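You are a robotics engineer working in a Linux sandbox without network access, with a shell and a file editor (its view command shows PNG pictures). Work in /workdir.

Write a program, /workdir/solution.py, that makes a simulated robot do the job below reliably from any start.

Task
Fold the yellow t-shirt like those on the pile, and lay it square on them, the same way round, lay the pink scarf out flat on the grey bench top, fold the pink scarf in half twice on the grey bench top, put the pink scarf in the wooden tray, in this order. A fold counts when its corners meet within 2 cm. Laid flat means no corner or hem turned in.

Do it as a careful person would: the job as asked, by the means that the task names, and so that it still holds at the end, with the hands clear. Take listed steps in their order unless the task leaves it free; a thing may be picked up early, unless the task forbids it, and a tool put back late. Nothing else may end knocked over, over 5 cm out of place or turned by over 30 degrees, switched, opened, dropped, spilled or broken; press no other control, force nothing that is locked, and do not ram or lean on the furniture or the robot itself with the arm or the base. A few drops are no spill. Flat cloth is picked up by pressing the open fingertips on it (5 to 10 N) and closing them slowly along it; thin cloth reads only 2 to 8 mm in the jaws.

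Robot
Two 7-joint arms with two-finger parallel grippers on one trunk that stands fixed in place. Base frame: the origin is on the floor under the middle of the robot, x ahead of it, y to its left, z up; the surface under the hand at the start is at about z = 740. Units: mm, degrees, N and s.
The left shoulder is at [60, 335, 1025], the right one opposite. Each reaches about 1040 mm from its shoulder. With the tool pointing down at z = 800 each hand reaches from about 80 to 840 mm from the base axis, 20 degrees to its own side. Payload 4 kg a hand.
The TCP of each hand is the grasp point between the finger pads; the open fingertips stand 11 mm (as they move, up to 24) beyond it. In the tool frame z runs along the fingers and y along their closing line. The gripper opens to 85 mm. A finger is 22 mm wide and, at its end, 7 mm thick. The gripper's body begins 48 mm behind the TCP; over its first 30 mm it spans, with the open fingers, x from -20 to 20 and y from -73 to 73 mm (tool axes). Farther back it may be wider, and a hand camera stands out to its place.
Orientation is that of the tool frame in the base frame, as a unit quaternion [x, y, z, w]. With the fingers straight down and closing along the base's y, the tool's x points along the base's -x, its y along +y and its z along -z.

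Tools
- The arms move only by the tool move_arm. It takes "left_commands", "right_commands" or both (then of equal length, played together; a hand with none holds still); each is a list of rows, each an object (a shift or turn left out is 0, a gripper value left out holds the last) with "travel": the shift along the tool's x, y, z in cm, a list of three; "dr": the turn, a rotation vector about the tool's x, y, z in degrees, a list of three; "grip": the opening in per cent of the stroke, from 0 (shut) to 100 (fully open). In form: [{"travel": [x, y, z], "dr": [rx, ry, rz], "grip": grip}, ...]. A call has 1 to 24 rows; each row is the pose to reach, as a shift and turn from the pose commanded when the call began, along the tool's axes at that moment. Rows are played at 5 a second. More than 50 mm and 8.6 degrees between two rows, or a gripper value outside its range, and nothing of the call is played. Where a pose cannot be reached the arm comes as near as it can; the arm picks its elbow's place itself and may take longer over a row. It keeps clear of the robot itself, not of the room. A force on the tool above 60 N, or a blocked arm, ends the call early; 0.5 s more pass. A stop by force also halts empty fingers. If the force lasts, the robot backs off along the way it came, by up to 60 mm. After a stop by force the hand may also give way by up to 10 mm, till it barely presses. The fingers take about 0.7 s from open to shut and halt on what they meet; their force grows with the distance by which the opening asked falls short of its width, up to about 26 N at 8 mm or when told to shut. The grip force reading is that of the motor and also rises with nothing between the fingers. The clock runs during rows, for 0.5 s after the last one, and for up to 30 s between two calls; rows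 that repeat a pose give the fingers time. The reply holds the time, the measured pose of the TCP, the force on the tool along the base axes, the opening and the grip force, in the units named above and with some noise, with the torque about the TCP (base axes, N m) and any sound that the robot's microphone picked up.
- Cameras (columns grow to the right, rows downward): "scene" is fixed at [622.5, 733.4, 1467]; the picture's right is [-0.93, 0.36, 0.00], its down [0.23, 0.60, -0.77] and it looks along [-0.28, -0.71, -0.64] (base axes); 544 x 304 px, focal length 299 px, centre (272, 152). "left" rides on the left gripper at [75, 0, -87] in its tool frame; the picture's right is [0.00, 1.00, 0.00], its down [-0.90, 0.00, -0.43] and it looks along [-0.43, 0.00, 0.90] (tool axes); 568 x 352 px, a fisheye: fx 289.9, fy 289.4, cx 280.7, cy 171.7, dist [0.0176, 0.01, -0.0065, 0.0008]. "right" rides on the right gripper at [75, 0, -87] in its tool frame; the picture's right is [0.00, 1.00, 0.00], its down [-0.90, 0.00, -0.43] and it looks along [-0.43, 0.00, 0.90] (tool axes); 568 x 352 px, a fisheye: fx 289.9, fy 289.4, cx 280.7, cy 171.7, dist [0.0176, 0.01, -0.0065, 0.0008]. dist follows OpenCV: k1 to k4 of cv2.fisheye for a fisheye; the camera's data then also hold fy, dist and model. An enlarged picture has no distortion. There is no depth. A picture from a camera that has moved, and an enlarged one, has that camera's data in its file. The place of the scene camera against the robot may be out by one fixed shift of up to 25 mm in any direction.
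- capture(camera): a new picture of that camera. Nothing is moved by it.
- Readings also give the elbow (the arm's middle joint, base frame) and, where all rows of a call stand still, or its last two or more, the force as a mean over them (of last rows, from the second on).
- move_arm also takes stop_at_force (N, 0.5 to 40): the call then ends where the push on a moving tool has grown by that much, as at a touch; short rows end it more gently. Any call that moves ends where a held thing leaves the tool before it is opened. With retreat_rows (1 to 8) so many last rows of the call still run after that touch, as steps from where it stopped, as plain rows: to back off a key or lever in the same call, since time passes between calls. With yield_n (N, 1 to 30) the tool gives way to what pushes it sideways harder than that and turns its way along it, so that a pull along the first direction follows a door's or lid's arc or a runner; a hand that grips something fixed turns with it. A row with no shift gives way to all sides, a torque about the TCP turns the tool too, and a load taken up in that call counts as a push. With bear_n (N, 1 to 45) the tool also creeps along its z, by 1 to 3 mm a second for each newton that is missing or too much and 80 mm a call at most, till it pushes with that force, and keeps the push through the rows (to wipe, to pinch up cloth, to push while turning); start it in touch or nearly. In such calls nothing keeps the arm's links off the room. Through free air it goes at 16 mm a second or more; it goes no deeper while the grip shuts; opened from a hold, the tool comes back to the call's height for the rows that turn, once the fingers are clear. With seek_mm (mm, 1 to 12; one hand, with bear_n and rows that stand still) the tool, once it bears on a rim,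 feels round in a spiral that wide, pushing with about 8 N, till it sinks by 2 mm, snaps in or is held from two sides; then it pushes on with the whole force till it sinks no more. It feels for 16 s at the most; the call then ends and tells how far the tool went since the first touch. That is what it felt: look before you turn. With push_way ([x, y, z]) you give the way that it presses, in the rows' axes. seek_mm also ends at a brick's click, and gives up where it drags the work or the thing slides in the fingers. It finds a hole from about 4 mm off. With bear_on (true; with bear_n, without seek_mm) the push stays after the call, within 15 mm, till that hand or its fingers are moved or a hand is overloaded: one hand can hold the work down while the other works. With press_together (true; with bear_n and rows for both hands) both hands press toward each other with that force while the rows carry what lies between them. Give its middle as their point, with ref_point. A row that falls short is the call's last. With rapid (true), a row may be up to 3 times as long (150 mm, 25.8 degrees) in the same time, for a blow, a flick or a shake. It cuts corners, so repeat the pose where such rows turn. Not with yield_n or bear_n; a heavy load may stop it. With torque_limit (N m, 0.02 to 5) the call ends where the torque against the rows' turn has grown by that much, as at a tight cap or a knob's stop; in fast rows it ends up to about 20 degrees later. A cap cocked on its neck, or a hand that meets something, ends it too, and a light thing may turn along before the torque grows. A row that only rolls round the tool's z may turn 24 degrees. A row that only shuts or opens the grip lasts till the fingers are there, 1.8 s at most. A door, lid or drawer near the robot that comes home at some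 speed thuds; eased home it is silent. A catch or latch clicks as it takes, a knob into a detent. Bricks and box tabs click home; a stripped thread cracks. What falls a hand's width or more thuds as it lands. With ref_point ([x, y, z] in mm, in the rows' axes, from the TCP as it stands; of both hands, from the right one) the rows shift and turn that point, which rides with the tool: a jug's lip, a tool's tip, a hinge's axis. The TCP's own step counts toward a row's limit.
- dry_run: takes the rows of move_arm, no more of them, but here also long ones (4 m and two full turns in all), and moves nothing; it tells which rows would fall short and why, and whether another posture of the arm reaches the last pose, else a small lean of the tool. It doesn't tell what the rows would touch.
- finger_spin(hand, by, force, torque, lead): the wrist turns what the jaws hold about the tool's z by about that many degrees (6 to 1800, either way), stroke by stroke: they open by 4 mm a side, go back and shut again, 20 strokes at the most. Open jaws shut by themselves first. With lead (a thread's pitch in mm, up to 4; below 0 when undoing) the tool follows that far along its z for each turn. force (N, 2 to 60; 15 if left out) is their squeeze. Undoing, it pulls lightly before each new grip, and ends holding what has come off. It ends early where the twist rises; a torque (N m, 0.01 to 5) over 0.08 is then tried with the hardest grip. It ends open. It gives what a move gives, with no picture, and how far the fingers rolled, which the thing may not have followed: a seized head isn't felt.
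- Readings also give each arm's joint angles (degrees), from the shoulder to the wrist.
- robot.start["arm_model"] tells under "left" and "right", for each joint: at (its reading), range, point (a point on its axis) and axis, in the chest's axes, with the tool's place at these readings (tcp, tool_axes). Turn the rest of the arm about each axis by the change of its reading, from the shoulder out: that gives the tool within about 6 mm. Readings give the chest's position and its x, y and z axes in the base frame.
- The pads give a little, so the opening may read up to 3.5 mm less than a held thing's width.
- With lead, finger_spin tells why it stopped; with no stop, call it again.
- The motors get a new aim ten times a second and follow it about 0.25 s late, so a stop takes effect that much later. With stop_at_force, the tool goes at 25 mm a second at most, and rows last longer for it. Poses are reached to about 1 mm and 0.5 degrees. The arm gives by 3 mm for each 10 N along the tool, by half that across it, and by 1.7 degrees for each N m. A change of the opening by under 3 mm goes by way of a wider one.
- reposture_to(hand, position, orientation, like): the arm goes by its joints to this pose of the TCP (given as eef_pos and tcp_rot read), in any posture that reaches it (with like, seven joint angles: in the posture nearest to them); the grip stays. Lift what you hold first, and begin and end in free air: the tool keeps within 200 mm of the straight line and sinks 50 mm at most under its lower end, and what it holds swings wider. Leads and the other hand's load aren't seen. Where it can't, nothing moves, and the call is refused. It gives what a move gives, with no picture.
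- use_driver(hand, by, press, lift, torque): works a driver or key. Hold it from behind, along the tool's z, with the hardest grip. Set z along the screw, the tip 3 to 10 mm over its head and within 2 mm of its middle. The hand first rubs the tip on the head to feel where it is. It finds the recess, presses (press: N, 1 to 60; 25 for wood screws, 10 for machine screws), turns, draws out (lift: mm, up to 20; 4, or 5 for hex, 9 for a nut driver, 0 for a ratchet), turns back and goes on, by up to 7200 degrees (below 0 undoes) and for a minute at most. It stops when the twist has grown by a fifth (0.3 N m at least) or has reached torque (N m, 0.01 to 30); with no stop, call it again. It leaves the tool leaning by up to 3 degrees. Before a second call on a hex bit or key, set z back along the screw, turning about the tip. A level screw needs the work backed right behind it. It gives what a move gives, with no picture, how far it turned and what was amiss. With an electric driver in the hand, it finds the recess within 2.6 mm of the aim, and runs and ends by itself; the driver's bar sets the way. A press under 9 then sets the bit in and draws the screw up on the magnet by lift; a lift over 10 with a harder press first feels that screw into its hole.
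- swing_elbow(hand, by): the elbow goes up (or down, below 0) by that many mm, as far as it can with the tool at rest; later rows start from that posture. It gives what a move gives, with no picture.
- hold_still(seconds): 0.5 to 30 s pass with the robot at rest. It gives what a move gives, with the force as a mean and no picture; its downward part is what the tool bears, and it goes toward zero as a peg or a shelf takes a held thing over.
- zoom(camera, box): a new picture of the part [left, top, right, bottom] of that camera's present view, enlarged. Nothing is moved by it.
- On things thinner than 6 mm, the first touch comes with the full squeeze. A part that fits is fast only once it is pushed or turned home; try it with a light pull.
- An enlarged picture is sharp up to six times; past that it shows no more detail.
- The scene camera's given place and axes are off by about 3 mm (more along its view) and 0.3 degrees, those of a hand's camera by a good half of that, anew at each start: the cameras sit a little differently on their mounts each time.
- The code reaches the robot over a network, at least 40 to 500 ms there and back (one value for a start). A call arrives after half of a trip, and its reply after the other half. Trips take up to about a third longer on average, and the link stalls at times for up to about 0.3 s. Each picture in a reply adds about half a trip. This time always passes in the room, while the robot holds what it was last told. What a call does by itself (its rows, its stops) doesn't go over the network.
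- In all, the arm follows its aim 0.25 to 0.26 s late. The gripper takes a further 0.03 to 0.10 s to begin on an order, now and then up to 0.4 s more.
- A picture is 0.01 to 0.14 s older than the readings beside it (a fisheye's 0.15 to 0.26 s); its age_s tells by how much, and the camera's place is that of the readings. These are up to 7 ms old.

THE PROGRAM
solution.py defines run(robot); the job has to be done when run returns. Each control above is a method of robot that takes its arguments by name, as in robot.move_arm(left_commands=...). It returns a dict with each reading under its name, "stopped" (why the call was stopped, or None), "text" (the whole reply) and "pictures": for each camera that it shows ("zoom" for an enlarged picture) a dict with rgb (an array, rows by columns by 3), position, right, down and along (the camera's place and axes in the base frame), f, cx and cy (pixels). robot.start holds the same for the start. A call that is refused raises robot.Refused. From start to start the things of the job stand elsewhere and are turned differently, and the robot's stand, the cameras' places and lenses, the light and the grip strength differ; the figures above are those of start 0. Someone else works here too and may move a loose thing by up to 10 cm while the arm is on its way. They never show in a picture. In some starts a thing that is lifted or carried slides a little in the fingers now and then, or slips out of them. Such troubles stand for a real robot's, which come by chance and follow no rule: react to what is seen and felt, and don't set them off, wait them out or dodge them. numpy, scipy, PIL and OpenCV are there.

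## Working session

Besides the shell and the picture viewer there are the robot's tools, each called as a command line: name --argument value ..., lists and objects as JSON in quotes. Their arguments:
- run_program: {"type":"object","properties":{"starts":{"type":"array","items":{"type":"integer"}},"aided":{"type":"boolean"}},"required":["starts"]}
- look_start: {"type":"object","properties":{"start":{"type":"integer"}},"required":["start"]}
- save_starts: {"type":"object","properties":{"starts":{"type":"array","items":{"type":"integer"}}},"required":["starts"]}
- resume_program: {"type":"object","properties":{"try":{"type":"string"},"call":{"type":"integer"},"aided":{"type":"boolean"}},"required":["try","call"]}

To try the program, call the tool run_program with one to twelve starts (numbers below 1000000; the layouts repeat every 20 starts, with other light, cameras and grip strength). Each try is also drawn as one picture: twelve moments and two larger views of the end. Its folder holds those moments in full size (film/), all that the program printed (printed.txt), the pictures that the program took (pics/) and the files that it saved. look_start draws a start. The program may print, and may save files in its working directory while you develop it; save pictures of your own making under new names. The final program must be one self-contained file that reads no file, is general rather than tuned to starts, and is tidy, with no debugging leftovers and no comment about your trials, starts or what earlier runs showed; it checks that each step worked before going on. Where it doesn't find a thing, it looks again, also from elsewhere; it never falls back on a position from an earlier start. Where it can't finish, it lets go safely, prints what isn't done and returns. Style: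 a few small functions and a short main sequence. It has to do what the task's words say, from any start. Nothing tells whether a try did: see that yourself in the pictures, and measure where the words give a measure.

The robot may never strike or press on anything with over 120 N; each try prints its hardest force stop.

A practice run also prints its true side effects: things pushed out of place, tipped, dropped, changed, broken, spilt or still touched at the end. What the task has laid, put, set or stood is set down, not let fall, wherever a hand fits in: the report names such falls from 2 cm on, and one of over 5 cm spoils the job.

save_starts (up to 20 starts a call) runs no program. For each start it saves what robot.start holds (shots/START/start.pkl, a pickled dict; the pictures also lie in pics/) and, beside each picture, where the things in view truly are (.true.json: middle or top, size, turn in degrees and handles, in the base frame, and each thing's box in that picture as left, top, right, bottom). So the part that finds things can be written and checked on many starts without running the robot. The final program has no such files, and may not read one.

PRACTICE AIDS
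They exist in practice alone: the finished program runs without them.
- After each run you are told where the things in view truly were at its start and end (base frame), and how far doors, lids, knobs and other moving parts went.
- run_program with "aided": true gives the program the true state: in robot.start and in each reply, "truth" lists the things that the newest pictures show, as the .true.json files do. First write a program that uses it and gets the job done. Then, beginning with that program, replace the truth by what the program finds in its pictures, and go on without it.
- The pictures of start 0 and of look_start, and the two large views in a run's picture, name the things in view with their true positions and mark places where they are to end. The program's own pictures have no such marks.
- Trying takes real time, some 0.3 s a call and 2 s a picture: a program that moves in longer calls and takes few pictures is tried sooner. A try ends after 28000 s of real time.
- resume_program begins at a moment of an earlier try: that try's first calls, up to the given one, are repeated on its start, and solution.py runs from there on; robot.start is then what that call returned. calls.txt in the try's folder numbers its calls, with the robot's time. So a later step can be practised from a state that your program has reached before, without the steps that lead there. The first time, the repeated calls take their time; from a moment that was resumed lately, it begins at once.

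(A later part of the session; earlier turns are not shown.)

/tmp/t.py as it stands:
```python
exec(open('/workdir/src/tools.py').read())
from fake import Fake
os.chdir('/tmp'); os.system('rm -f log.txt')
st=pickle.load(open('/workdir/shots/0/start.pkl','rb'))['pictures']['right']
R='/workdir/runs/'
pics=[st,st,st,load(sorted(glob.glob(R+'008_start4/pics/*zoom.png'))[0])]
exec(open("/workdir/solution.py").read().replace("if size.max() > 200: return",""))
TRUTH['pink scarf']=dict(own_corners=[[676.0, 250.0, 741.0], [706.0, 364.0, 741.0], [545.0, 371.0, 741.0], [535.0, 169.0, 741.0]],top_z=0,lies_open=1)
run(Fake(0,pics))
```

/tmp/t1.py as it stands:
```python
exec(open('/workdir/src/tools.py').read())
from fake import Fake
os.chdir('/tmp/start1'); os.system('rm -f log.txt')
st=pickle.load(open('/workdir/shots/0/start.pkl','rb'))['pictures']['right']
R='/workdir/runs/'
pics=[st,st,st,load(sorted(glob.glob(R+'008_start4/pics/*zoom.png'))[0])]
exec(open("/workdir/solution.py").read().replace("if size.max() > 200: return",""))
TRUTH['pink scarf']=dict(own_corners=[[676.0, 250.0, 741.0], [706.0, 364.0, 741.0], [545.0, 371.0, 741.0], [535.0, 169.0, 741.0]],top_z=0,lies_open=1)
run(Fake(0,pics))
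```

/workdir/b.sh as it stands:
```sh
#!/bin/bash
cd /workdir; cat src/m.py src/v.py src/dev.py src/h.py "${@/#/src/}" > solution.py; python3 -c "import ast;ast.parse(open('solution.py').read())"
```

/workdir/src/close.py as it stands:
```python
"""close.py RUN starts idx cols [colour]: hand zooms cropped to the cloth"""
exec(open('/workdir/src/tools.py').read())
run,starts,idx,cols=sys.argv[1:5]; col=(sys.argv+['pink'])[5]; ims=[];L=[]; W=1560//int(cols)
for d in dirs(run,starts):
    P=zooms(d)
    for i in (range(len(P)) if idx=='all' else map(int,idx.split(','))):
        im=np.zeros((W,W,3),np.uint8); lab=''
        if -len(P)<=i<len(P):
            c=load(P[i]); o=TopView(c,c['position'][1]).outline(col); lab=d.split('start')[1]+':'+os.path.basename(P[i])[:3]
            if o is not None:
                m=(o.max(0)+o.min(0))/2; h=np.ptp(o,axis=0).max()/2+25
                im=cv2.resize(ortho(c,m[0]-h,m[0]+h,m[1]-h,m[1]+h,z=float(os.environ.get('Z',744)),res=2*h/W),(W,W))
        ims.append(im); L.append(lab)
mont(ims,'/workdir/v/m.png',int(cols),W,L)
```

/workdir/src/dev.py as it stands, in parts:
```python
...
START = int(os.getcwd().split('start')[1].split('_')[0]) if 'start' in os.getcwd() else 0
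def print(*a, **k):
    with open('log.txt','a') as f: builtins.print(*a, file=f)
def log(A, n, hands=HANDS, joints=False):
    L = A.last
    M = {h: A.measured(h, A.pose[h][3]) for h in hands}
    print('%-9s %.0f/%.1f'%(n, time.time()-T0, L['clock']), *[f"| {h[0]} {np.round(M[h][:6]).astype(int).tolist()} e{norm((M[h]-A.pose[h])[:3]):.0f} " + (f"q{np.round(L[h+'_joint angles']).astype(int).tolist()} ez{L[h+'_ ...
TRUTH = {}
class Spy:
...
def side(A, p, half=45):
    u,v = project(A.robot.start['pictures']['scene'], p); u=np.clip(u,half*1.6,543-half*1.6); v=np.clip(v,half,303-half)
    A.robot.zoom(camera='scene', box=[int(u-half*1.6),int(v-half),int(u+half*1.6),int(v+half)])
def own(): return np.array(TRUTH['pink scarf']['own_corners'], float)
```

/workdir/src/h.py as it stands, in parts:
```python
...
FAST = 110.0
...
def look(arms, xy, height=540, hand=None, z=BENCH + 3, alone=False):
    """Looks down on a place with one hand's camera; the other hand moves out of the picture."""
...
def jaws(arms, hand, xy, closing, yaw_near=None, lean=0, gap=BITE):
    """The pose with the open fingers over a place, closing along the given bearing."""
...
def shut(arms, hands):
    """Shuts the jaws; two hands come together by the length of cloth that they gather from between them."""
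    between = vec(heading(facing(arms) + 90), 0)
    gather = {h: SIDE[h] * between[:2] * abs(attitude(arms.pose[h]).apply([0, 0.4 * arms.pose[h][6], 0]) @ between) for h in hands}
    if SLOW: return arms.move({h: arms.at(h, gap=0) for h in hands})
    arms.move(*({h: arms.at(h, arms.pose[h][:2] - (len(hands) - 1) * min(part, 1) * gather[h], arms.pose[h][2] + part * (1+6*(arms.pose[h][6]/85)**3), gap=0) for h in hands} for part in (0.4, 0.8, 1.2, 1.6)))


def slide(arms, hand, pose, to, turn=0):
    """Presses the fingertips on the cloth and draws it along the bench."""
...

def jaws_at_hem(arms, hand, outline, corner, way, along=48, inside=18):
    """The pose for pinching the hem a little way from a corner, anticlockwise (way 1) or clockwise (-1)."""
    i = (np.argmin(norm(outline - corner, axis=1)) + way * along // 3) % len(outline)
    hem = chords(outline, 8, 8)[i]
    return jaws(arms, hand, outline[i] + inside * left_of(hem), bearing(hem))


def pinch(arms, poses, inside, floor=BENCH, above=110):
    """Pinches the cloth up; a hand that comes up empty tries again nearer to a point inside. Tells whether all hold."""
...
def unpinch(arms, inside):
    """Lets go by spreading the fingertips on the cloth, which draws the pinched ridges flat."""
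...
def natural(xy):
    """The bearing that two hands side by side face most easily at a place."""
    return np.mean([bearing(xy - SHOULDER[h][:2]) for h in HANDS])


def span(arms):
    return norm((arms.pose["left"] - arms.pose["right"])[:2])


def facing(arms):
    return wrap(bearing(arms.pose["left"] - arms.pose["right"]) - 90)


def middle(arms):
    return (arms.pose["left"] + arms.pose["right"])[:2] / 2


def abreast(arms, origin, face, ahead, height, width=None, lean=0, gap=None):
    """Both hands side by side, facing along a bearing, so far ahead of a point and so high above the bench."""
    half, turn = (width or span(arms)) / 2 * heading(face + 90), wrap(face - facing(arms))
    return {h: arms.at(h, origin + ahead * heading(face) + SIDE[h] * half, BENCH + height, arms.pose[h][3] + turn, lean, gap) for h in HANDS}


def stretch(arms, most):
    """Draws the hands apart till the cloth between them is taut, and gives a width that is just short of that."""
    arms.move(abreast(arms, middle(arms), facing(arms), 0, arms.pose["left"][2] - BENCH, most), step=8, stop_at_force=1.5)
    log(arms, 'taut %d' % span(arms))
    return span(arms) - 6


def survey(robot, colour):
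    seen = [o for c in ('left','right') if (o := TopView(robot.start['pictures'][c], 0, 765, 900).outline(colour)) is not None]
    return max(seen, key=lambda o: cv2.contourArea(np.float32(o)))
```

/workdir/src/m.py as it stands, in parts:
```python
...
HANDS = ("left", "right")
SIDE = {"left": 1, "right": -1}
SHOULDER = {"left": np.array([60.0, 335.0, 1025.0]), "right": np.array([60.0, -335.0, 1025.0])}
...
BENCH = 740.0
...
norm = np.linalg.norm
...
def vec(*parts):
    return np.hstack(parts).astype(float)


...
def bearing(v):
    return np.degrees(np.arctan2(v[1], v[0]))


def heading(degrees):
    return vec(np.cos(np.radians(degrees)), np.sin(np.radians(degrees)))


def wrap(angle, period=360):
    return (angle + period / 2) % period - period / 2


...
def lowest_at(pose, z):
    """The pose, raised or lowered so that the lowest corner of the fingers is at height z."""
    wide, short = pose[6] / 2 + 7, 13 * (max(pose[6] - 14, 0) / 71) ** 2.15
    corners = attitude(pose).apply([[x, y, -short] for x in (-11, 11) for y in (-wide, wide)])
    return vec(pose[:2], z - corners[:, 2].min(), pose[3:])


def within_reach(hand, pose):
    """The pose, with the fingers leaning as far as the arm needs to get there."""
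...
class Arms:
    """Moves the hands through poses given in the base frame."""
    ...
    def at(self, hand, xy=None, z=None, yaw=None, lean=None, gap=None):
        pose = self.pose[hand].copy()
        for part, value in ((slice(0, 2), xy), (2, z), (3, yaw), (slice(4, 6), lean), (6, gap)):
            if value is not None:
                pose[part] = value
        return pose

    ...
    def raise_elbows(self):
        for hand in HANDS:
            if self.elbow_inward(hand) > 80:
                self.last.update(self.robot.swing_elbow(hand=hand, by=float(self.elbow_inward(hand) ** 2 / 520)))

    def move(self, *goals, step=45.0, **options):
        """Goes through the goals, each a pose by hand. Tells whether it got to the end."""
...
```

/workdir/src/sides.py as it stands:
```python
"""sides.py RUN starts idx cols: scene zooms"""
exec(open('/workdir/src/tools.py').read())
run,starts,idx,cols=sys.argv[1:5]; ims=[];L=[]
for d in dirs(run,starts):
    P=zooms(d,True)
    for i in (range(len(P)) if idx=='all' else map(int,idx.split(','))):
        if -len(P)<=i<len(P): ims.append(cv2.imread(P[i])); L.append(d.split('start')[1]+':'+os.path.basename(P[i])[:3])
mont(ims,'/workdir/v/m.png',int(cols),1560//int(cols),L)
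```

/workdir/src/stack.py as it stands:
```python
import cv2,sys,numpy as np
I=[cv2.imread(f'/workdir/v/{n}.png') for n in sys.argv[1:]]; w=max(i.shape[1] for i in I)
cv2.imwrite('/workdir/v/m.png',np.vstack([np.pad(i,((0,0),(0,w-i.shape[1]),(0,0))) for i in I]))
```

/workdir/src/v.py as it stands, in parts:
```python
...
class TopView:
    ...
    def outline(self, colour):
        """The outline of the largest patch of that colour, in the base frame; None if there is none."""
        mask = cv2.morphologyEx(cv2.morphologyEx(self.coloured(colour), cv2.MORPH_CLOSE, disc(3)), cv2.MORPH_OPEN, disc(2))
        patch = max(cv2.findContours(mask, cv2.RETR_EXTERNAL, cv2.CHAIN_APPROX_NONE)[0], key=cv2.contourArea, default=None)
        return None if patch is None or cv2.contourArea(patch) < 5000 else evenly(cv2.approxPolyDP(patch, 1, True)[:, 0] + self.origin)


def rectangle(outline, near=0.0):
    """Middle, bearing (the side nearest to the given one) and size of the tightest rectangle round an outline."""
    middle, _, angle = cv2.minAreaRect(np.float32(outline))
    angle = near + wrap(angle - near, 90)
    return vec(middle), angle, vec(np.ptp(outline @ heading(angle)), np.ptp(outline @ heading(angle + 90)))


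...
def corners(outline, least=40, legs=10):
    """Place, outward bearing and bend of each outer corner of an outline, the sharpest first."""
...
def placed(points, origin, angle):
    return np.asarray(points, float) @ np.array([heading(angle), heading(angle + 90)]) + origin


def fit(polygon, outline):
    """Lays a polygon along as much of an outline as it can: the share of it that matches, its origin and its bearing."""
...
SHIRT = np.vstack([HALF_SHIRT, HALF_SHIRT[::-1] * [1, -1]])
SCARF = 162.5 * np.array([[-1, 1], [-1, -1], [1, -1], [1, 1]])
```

View /workdir/v/m.png

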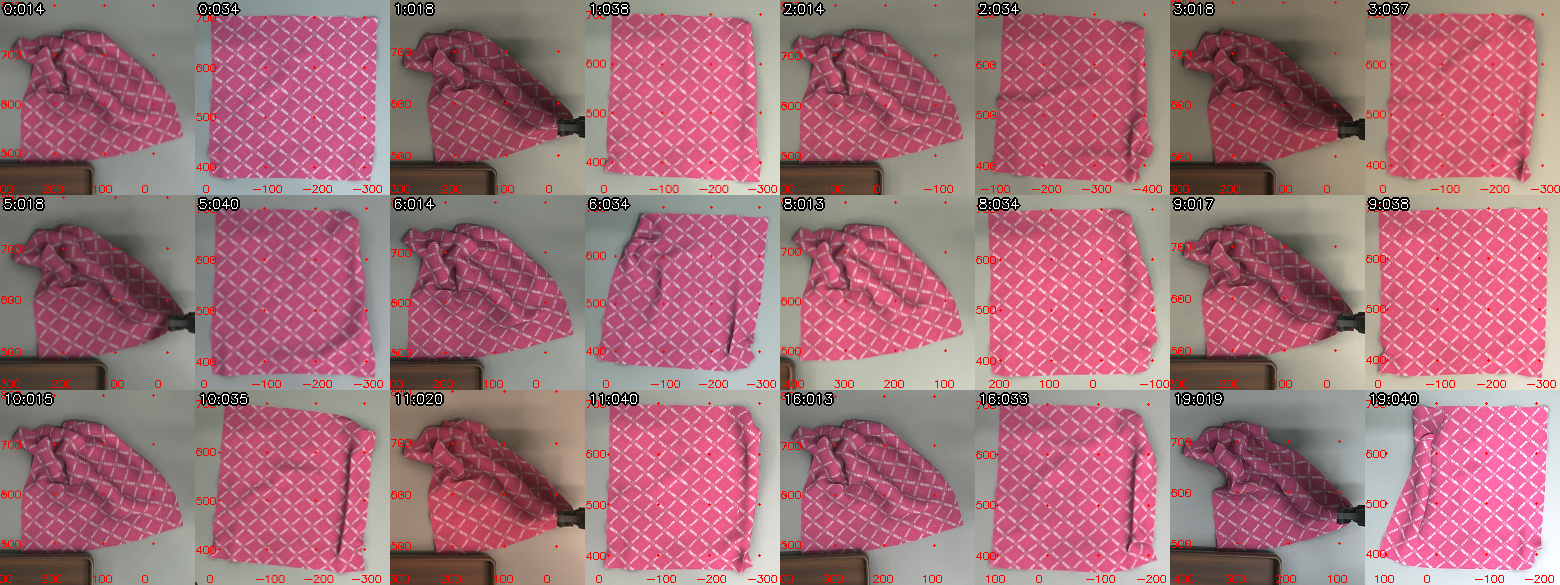

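```bash
cd /workdir
python3 src/sides.py 017 0,9,10 0,1,2,3 4; cp v/m.png v/a.png; python3 src/close.py 017 0,9,10 -2,-1 6; python3 src/stack.py a m; for s in 0 9 10; do grep -E '^(hang \[|held|fold|lift|   !)' runs/017_start$s/log.txt | sed -E 's/\| l.*(w[0-9.]+).*\| r.*(w[0-9.]+).*/\1 \2/' | cut -c1-130; done
```

```text
lift      69/33.5 w2.3 w2.5
lift      171/69.5 w2.5 w2.2
hang [336. 331.] NR,FR,FL [[-24, -327], [-18, -335], [15, -2]] z [29, 30, 31, 28] max 335 937.0
held [336. 331.] NR,FR,FL [[1, -333], [6, -339], [8, -3]] z [1, 1, 6, 1] max 339 767.0
fold [171. 340.] NR,FR,FL [[1, -333], [7, -339], [8, -3]] z [1, 1, 6, 1] max 338 757.0
lift      300/94.5 w4.2 w3.0
hang [340. 171.] NR,FR,FL [[15, 12], [21, 17], [-5, 19]] z [24, 32, 29, 41] max 27 941.0
held [340. 171.] NR,FR,FL [[-2, 14], [3, 19], [-22, 16]] z [1, 2, 6, 1] max 27 774.0
fold [176. 174.] NR,FR,FL [[-2, 15], [3, 19], [-23, 17]] z [1, 2, 7, 1] max 28 767.0
lift      534/120.6 w3.6 w2.6
hang [176. 174.] NR,FR,FL [[1, 4], [6, 8], [-5, 14]] z [47, 49, 49, 62] max 14 961.0
lift      38/18.8 | r [535, 206, 800, 27, 2, 2] e1 F[0, 0, 0] w1.9 el59 q-10
lift      110/38.4 | l [501, 210, 801, 0, 0, 0] e2 F[1, 0, 0] w2.7 el-27 q-21
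lift      240/73.0 w1.7 w2.2
hang [335. 334.] NR,FR,FL [[-7, -316], [40, -336], [23, -3]] z [15, 23, 43, 44] max 338 934.0
held [335. 334.] NR,FR,FL [[18, -326], [41, -333], [42, 2]] z [1, 1, 1, 3] max 335 769.0
fold [154. 336.] NR,FR,FL [[17, -326], [42, -332], [42, 2]] z [1, 1, 1, 1] max 335 768.0
   ! 48 left hand out of reach, approached as far as the arm can: row 2 (row 2: the arm would meet the other arm; short by 5.0 mm 
   ! 52 left hand out of reach, approached as far as the arm can: row 1 (row 1: the arm would meet the other arm; short by 3.0 mm 
   ! 54 left hand out of reach, approached as far as the arm can: row 1 (row 1: the arm would meet the other arm; short by 11.0 mm
lift      531/107.8 w3.2 w2.6
   ! 56 right hand out of reach, approached as far as the arm can: row 5 (row 5: the arm would meet the other arm; short by 21.0 m
hang [336. 154.] NR,FR,FL [[27, 28], [30, 39], [-11, 47]] z [33, 35, 46, 53] max 49 944.0
held [336. 154.] NR,FR,FL [[-18, 33], [19, 68], [-30, 35]] z [3, 1, 1, 1] max 70 774.0
fold [178. 176.] NR,FR,FL [[-17, 30], [13, 68], [-37, 23]] z [5, 1, 1, 1] max 69 765.0
lift      744/131.6 w6.3 w2.2
hang [178. 176.] NR,FR,FL [[-13, 16], [-41, 102], [-68, 56]] z [13, 1, 69, 76] max 109 966.0
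lift      67/33.3 w2.3 w2.1
lift      162/61.0 w1.9 w2.3
lift      324/91.3 w1.9 w2.4
hang [332. 337.] NR,FR,FL [[6, -334], [11, -339], [32, -4]] z [31, 31, 29, 30] max 339 937.0
held [332. 337.] NR,FR,FL [[7, -339], [13, -344], [12, -6]] z [1, 1, 2, 1] max 343 768.0
fold [169. 341.] NR,FR,FL [[8, -339], [13, -344], [12, -7]] z [1, 1, 2, 1] max 343 759.0
lift      553/118.8 w12.5 w2.6
hang [341. 169.] NR,FR,FL [[53, -45], [1, 78], [-1, 83]] z [1, 1, 28, 43] max 138 944.0
held [341. 169.] NR,FR,FL [[49, -55], [7, 90], [-84, 62]] z [1, 2, 2, 1] max 177 779.0
fold [227. 219.] NR,FR,FL [[50, -57], [9, 88], [-84, 61]] z [1, 2, 4, 1] max 178 779.0
```

View /workdir/v/m.png

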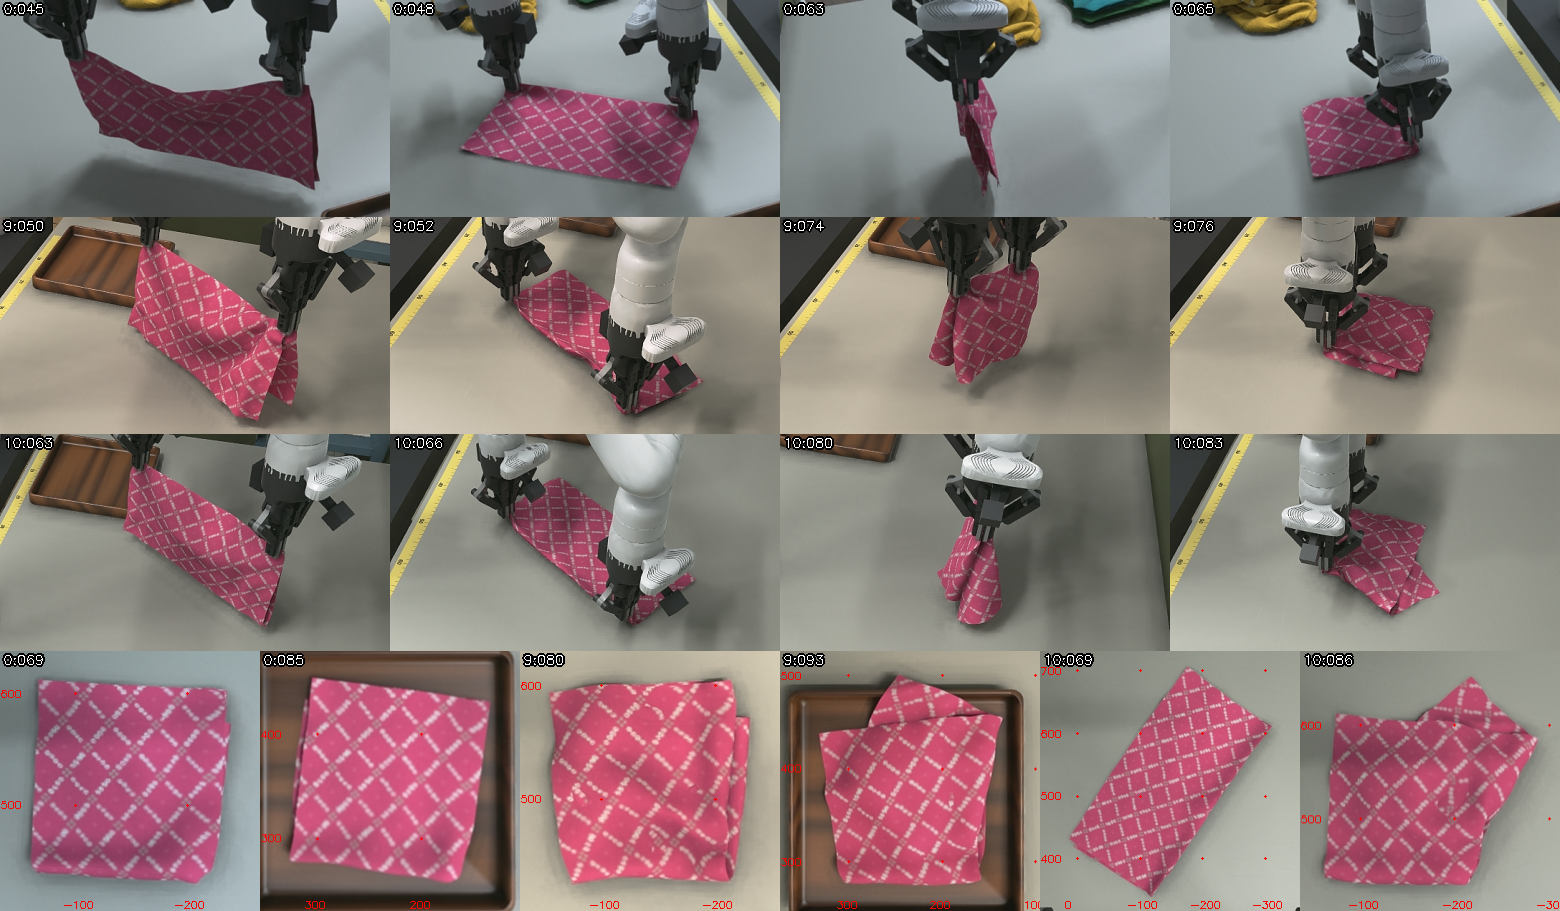

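```bash
cd /workdir && awk '{printf "%s:%s%s ", $1, $2, substr($4,1,2)}' runs/017_start0/calls.txt; echo; grep -E '^(press|shut)' runs/017_start10/log.txt | tail -2 | cut -c1-170;  grep -E '^(press|shut)' runs/017_start0/log.txt | tail -4 | cut -c1-170; grep -E '^(taut|up)' runs/017_start{0,1,2,16}/log.txt | cut -c1-190 | head -8; nproc; uptime
```

```text
1:5.7mo 2:6.0zo 3:8.0mo 4:8.3zo 5:10.2mo 6:12.2mo 7:14.4mo 8:17.2mo 9:18.6mo 10:20.8mo 11:21.1zo 12:23.9mo 13:25.8sw 14:27.8mo 15:29.5mo 16:30.5mo 17:32.1mo 18:33.5mo 19:37.0mo 20:38.7mo 21:44.3mo 22:46.1mo 23:48.1mo 24:49.5mo 25:52.5mo 26:52.8zo 27:55.7mo 28:57.9sw 29:59.9mo 30:61.7mo 31:68.1mo 32:69.5mo 33:72.7mo 34:72.9zo 35:76.7mo 36:76.9zo 37:79.0mo 38:81.2mo 39:81.5zo 40:85.1mo 41:87.1sw 42:88.5mo 43:90.3mo 44:91.3mo 45:93.0mo 46:94.5mo 47:97.3mo 48:97.6zo 49:100.5mo 50:100.8zo 51:103.5mo 52:106.5mo 53:106.8zo 54:110.5mo 55:112.0sw 56:113.9mo 57:115.7mo 58:118.4mo 59:120.6mo 60:124.7mo 61:125.0zo 62:127.9mo 63:129.9mo 64:132.2mo 65:132.5zo 
press     463/111.2 | l [552, -96, 737, 55, 0, 0] e5 F[-1, 0, 5] w61.0 el47 q-85 | r [484, -200, 736, -125, 0, 0] e4 F[-1, 0, 6] w60.8 el51 q-124
shut      532/116.8 | l [553, -97, 742, 55, 0, 0] e10 F[-1, 1, 12] w12.5 el46 q-85 | r [486, -198, 741, -125, 0, 0] e10 F[-2, 0, 17] w2.6 el47 q-124
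press     269/91.3 | l [554, -94, 737, 55, 0, 0] e5 F[-1, 2, 7] w60.7 el58 q-83 | r [481, -197, 736, -125, 0, 0] e3 F[0, 0, 5] w61.1 el48 q-125
shut      288/93.0 | l [554, -95, 742, 55, 1, 0] e6 F[-1, 1, 7] w6.6 el58 q-83 | r [482, -197, 742, -124, 0, 0] e4 F[-1, 0, 8] w12.8 el48 q-125
press     450/115.7 | l [455, -79, 740, 87, 1, 0] e4 F[0, 1, 6] w45.8 el50 q-120 | r [446, -205, 744, 87, 2, 25] e3 F[-1, 0, 6] w45.2 el-247 q31
shut      493/118.4 | l [454, -80, 743, 87, 0, 0] e5 F[-2, 0, 6] w3.6 el50 q-120 | r [447, -205, 748, 87, 2, 25] e4 F[1, 0, 7] w2.6 el-249 q31
runs/017_start0/log.txt:up        83/37.0 | l [560, -43, 1090, -10, 5, -3] e1 F[0, 0, 0] w2.3 el-17 q-29 | r [561, -255, 1090, 6, 0, 0] e1 F[0, 1, 1] w2.5 el81 q13
runs/017_start0/log.txt:taut 238  90/38.7 | l [561, -30, 1090, -10, 3, -3] e0 F[0, -2, 0] w2.3 el-15 q-28 | r [561, -268, 1090, 6, 0, 0] e0 F[0, 2, 0] w2.5 el83 q15
runs/017_start0/log.txt:up        591/124.7 | l [460, 304, 939, 90, 0, 0] e3 F[-1, 0, 0] w3.6 el45 q-84 | r [456, 178, 940, 90, 0, 25] e2 F[0, 0, -1] w2.6 el-175 q16
runs/017_start1/log.txt:up        108/39.0 | l [560, -62, 1091, -10, 6, -5] e1 F[0, 0, 0] w2.0 el-22 q-31 | r [559, -248, 1091, -19, 0, 0] e2 F[1, 0, 0] w1.9 el111 q-7
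runs/017_start1/log.txt:taut 222  114/40.7 | l [559, -43, 1090, -10, 5, -4] e0 F[0, -2, 0] w2.0 el-23 q-30 | r [559, -265, 1090, -19, 0, 0] e0 F[-1, 1, 0] w1.9 el111 q-5
runs/017_start1/log.txt:up        235/67.3 | l [561, -59, 1092, -4, 5, -4] e2 F[0, 0, 0] w2.0 el-12 q-36 | r [559, -249, 1090, 0, 0, 0] e2 F[0, 0, 0] w2.1 el71 q4
runs/017_start1/log.txt:up        387/91.8 | l [560, -59, 1091, -3, 5, -4] e1 F[1, -1, -1] w2.5 el-18 q-37 | r [559, -250, 1090, 2, 0, 0] e1 F[0, -1, 0] w2.8 el25 q-2
runs/017_start2/log.txt:up        77/32.6 | l [561, -165, 1092, -9, 13, -13] e2 F[0, -1, 0] w1.9 el21 q-31 | r [560, -360, 1091, 5, 0, 0] e1 F[0, 0, 0] w1.7 el-89 q-8
2
 17:12:08 up  3:43,  0 users,  load average: 0.03, 0.03, 0.04
```

```bash
cd /workdir
python3 - <<'E'
p='/workdir/src/h.py'; s=open(p).read()
s=s.replace('''arms.pose[h][2] + part * (1+6*(arms.pose[h][6]/85)**3), gap=0) for h in hands} for part in (0.4, 0.8, 1.2, 1.6)))''',
'''arms.pose[h][2] + part + min(part, 1) * 13 * (arms.pose[h][6] / 85) ** 3, gap=0) for h in hands} for part in (0.3, 0.6, 0.9, 1.2, 1.5, 1.8, 2.1)))''')
s=s.replace("def jaws_at_hem(arms, hand, outline, corner, way, along=48, inside=18):","def jaws_at_hem(arms, hand, outline, corner, way, along=38, face=0, inside=18):").replace("bearing(hem))","bearing(hem), face)")
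s=s.replace("return span(arms) - 6","return span(arms)")
open(p,'w').write(s)
E
cat > src/e15.py <<'E'


def let_go(A, face, gap=30):
    A.move(*({h: A.at(h, A.pose[h][:2] - back*heading(face), A.pose[h][2]+up, gap=gap) for h in HANDS if A.pose[h][6]==0} for back,up in ((8,3),(15,6),(20,12),(30,40),(30,80))))
def run(robot):
    robot = Spy(robot); A = Arms(robot); k = START % 12; print(time.ctime())
    along, gap2, lean, carry = [33,38][k//6], [60,80][k%2], [0,30][k//2%2], k%3==2; print('variant', along, gap2, lean, carry)
    pile, scarf = (survey(robot, c) for c in ('teal','pink'))
    y0 = float(np.clip(0, pile[:,1].max()+230, scarf[:,1].min()-320)); P = vec(540,y0); s = 1 if y0 < 0 else -1; F = natural(P)-20*s
    V = look(A, (520,scarf.mean(0)[1]), 480, z=768); tray = rectangle(V.outline('brown')); print('tray', tray)
    o = look(A, scarf.mean(0), 400).outline('pink')
    ends = lambda o: {h: max(corners(o), key=lambda c: SIDE[h]*c.xy[1]-.5*c.xy[0]) for h in HANDS}
    c = ends(o)['right']; h = 'right' if norm(c.xy-SHOULDER['right'][:2]) < 720 else 'left'
    p = c.xy - 46*heading(c.out); to = (p[0]+15, min(p[1]-230, 110))
    if h == 'right': A.move({'left': A.at('left', (520, p[1]+250), 1000, lean=0)}, step=FAST)
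    slide(A, h, jaws(A, h, p, c.out+90, -SIDE[h]*70, gap=45), to, -15)
    o = look(A, (600, to[1]+130), 400).outline('pink')
    J = {h: jaws_at_hem(A, h, o, c.xy, SIDE[h], along) for h,c in ends(o).items()}; d = 1
    for it in range(4):
        if not pinch(A, J, o.mean(0)): return
        A.move(abreast(A, P, F, 60*d, 350, span(A))); A.raise_elbows()
        w = stretch(A, 300)-3
        A.move(*(abreast(A, P, F, x*d, z, w) for x,z in [(210,335),(195,290),(0,100),(-120,45),(-150,30),(-148,20)])); log(A,'laid')
        unpinch(A, P)
        o = look(A, P, 460).outline('pink'); sc, org, ang = fit(SCARF, o); ang = F+wrap(ang-F, 90)
        K = placed(SCARF, org, ang); T = cKDTree(o); seen = np.round(T.query(K)[0]).astype(int).tolist()
        bad = np.array([T.query(np.linspace(K[i],K[(i+1)%4],5))[0].mean() for i in range(4)]); i = np.argmin(bad - .5*np.roll(bad,2))
        print('fit', it, round(sc,2), 'seen', seen, 'true', [round(norm(own()[:,:2]-p,axis=1).min()) for p in K], int(TRUTH['pink scarf']['top_z']), TRUTH['pink scarf']['lies_open'], 'edge', i)
        if sc < .4: return
        if sc > .88 and max(seen) <= 11: break
        face = ang+90*i; d = 1 if abs(wrap(face-F-45*s)) < 90 else -1; face = wrap(face+90-90*d)
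        C = [min(corners(o), key=lambda c: norm(c.xy-K[j%4])).xy for j in (i,i+1)][::d]
        J = {h: jaws_at_hem(A, h, o, c, d*SIDE[h], along, face) for h,c in zip(HANDS, C)}
    else: return
    f = ang+90*s; K = placed(SCARF, org, f)
    order = [np.argmin(norm(own()[:,:2]-p,axis=1)) for p in K]
    def report(n, o, f):
        q = own()[order]; d = placed(q[:,:2]-q[0,:2], 0, -f)
        if norm(d[1]) > 250: print(n, np.round(rectangle(o,f)[2]), 'L', np.round(d[3]), 'R', np.round(d[2]-d[1]))
        else: print(n, np.round(rectangle(o,f)[2]), str(np.round(d[[3,0,1,2]]-d.mean(0)).astype(int).tolist()).replace(' ',''), 'z', (q[[3,0,1,2],2]-740).astype(int), 'max %d'%max(norm(a-b) for a in d for b in d))
    def fold(o, near, f, yaws, h, gap=45, ins=(18,18)):
        m, a, size = rectangle(o, near); along, across = (o-m) @ heading(a), (o-m) @ heading(a+90); band = across[abs(along) < 20]; J = {}
        for hand, c, yaw in zip(HANDS, (band.max()-ins[0], band.min()+ins[1]), yaws):
            lane = along[abs(across - c + SIDE[hand]*15) < 15]; mid = (np.median(lane[lane>0]) + np.median(lane[lane<0]))/2
            J[hand] = jaws(A, hand, placed([mid,c],m,a), a, a+yaw, gap=gap)
        if not pinch(A, J, m): return
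        w0 = span(A); w = stretch(A, w0+20); print('taut+ %d'%(w-w0)); L = lean*heading(f)
        A.move(abreast(A, middle(A), facing(A), 0, 170, w), abreast(A, P, f, 140, 175, w), step=35); log(A,'hang'); A.raise_elbows()
        side(A, vec(middle(A),840)); report('hung', o, f)
        A.move(*(abreast(A, P, f, x, z, w, L*t) for x,z,t in ((125,135,0),(20,50,.6),(-50,20,1),(-70,12,1))), step=35); log(A,'laid')
        let_go(A, f)
        o = look(A, P, h).outline('pink'); report('fold', o, f)
        return o
    o = fold(o, f, F+90*s, (-90*s,-90*s), 400)
    if o is None: return
    o = fold(o, F, 0, (90,-90), 300, gap2, (27,15)[::s])
    if o is None: return
    m, a, size = rectangle(o)
    if size.max() > 200: return
    x = -size[0]/2+16; P, f, _ = tray
    if carry:
        A.move({'right': A.at('right', (450,m[1]-250))}, step=FAST)
        if not pinch(A, {'left': jaws(A, 'left', placed([x, 0],m,a), a, a-90)}, m): return
        both = lambda P,f,x,z: {'left': A.at('left', P+x*heading(f), BENCH+z, f-90, 0)}
    else:
        if not pinch(A, {'left': jaws(A, 'left', placed([x, size[1]/2-20],m,a), a, a+90), 'right': jaws(A, 'right', placed([x, 28-size[1]/2],m,a), a, a+90, 25*heading(a+90))}, m): return
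        w = span(A)+4
        def both(*a):
            g = abreast(A, *a, w); g['right'][4:6] = 25*heading(a[1]+90); return g
    A.move(both(m, a, 0, 210), both(P, f, 95, 200)); log(A,'up')
    side(A, vec(A.pose['left'][:2],840),60); report('hung', o, f)
    A.move(*(both(P, f, x, z) for x,z in ((95,160),(75,125),(-20,55))), {h: lowest_at(within_reach(h,p),756) for h,p in both(P,f,-62,15).items()}, step=30); log(A,'laid')
    A.move(*({h: A.at(h, A.pose[h][:2] - back*heading(f), A.pose[h][2]+up, gap=26) for h in HANDS if A.pose[h][6]==0} for back,up in ((5,3),(10,8),(10,20),(10,50),(10,90))))
    report('intray', look(A, P, 300, z=750).outline('pink'), f); print(time.ctime())
E
sed -i 's/^SCARF = 162.5/SCARF = 166/' src/v.py
./b.sh e15.py; sed -i "s#008_start4/pics/\*zoom.png'))\[0\]#017_start0/pics/034*zoom.png'))[0]#" /tmp/t.py; python3 /tmp/t.py; grep -E '^(fit|fold|intray)' /tmp/log.txt; mkdir -p /tmp/start2; sed "s#os.chdir('/tmp')#os.chdir('/tmp/start2')#; s#017_start0/pics/034#017_start2/pics/034#" /tmp/t.py > /tmp/t1.py; python3 /tmp/t1.py; grep -A3 '^fit 0' /tmp/start2/log.txt | cut -c1-150; sed "s#os.chdir('/tmp')#os.chdir('/tmp/start2')#" /tmp/t.py > /tmp/t1.py; python3 /tmp/t1.py; tail -2 /tmp/start2/log.txt
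```

```text
fit 0 0.94 seen [6, 8, 2, 6] true [221, 514, 522, 238] 0 1 edge 2
fold [336. 331.] [[0,0],[0,0],[0,0],[0,0]] z [1 1 1 1] max 0
fold [331. 336.] [[0,0],[0,0],[0,0],[0,0]] z [1 1 1 1] max 0
intray [324. 201.] [[0,0],[0,0],[0,0],[0,0]] z [1 1 1 1] max 0
fit 0 0.56 seen [7, 43, 56, 9] true [308, 624, 640, 340] 0 1 edge 3
press     2/48.1 | l [417, -118, 736, 87, 0, 0] e0 F[0, 0, 7] w45.0 el-88 q147 | r [668, -137, 736, 86, 0, 0] e0 F[0, 0, 7] w45.0 el-57 q145
shut      2/50.2 | l [435, -119, 740, 87, 0, 0] e0 F[0, 0, 7] w3.0 el-86 q147 | r [650, -136, 740, 86, 0, 0] e0 F[0, 0, 7] w3.0 el-58 q145
lift      2/51.5 | l [435, -119, 800, 87, 0, 0] e0 F[0, 0, 7] w3.0 el-86 q147 | r [650, -136, 800, 86, 0, 0] e0 F[0, 0, 7] w3.0 el-58 q145
intray [324. 201.] [[0,0],[0,0],[0,0],[0,0]] z [1 1 1 1] max 0
Tue Dec 22 17:12:52 2026
```

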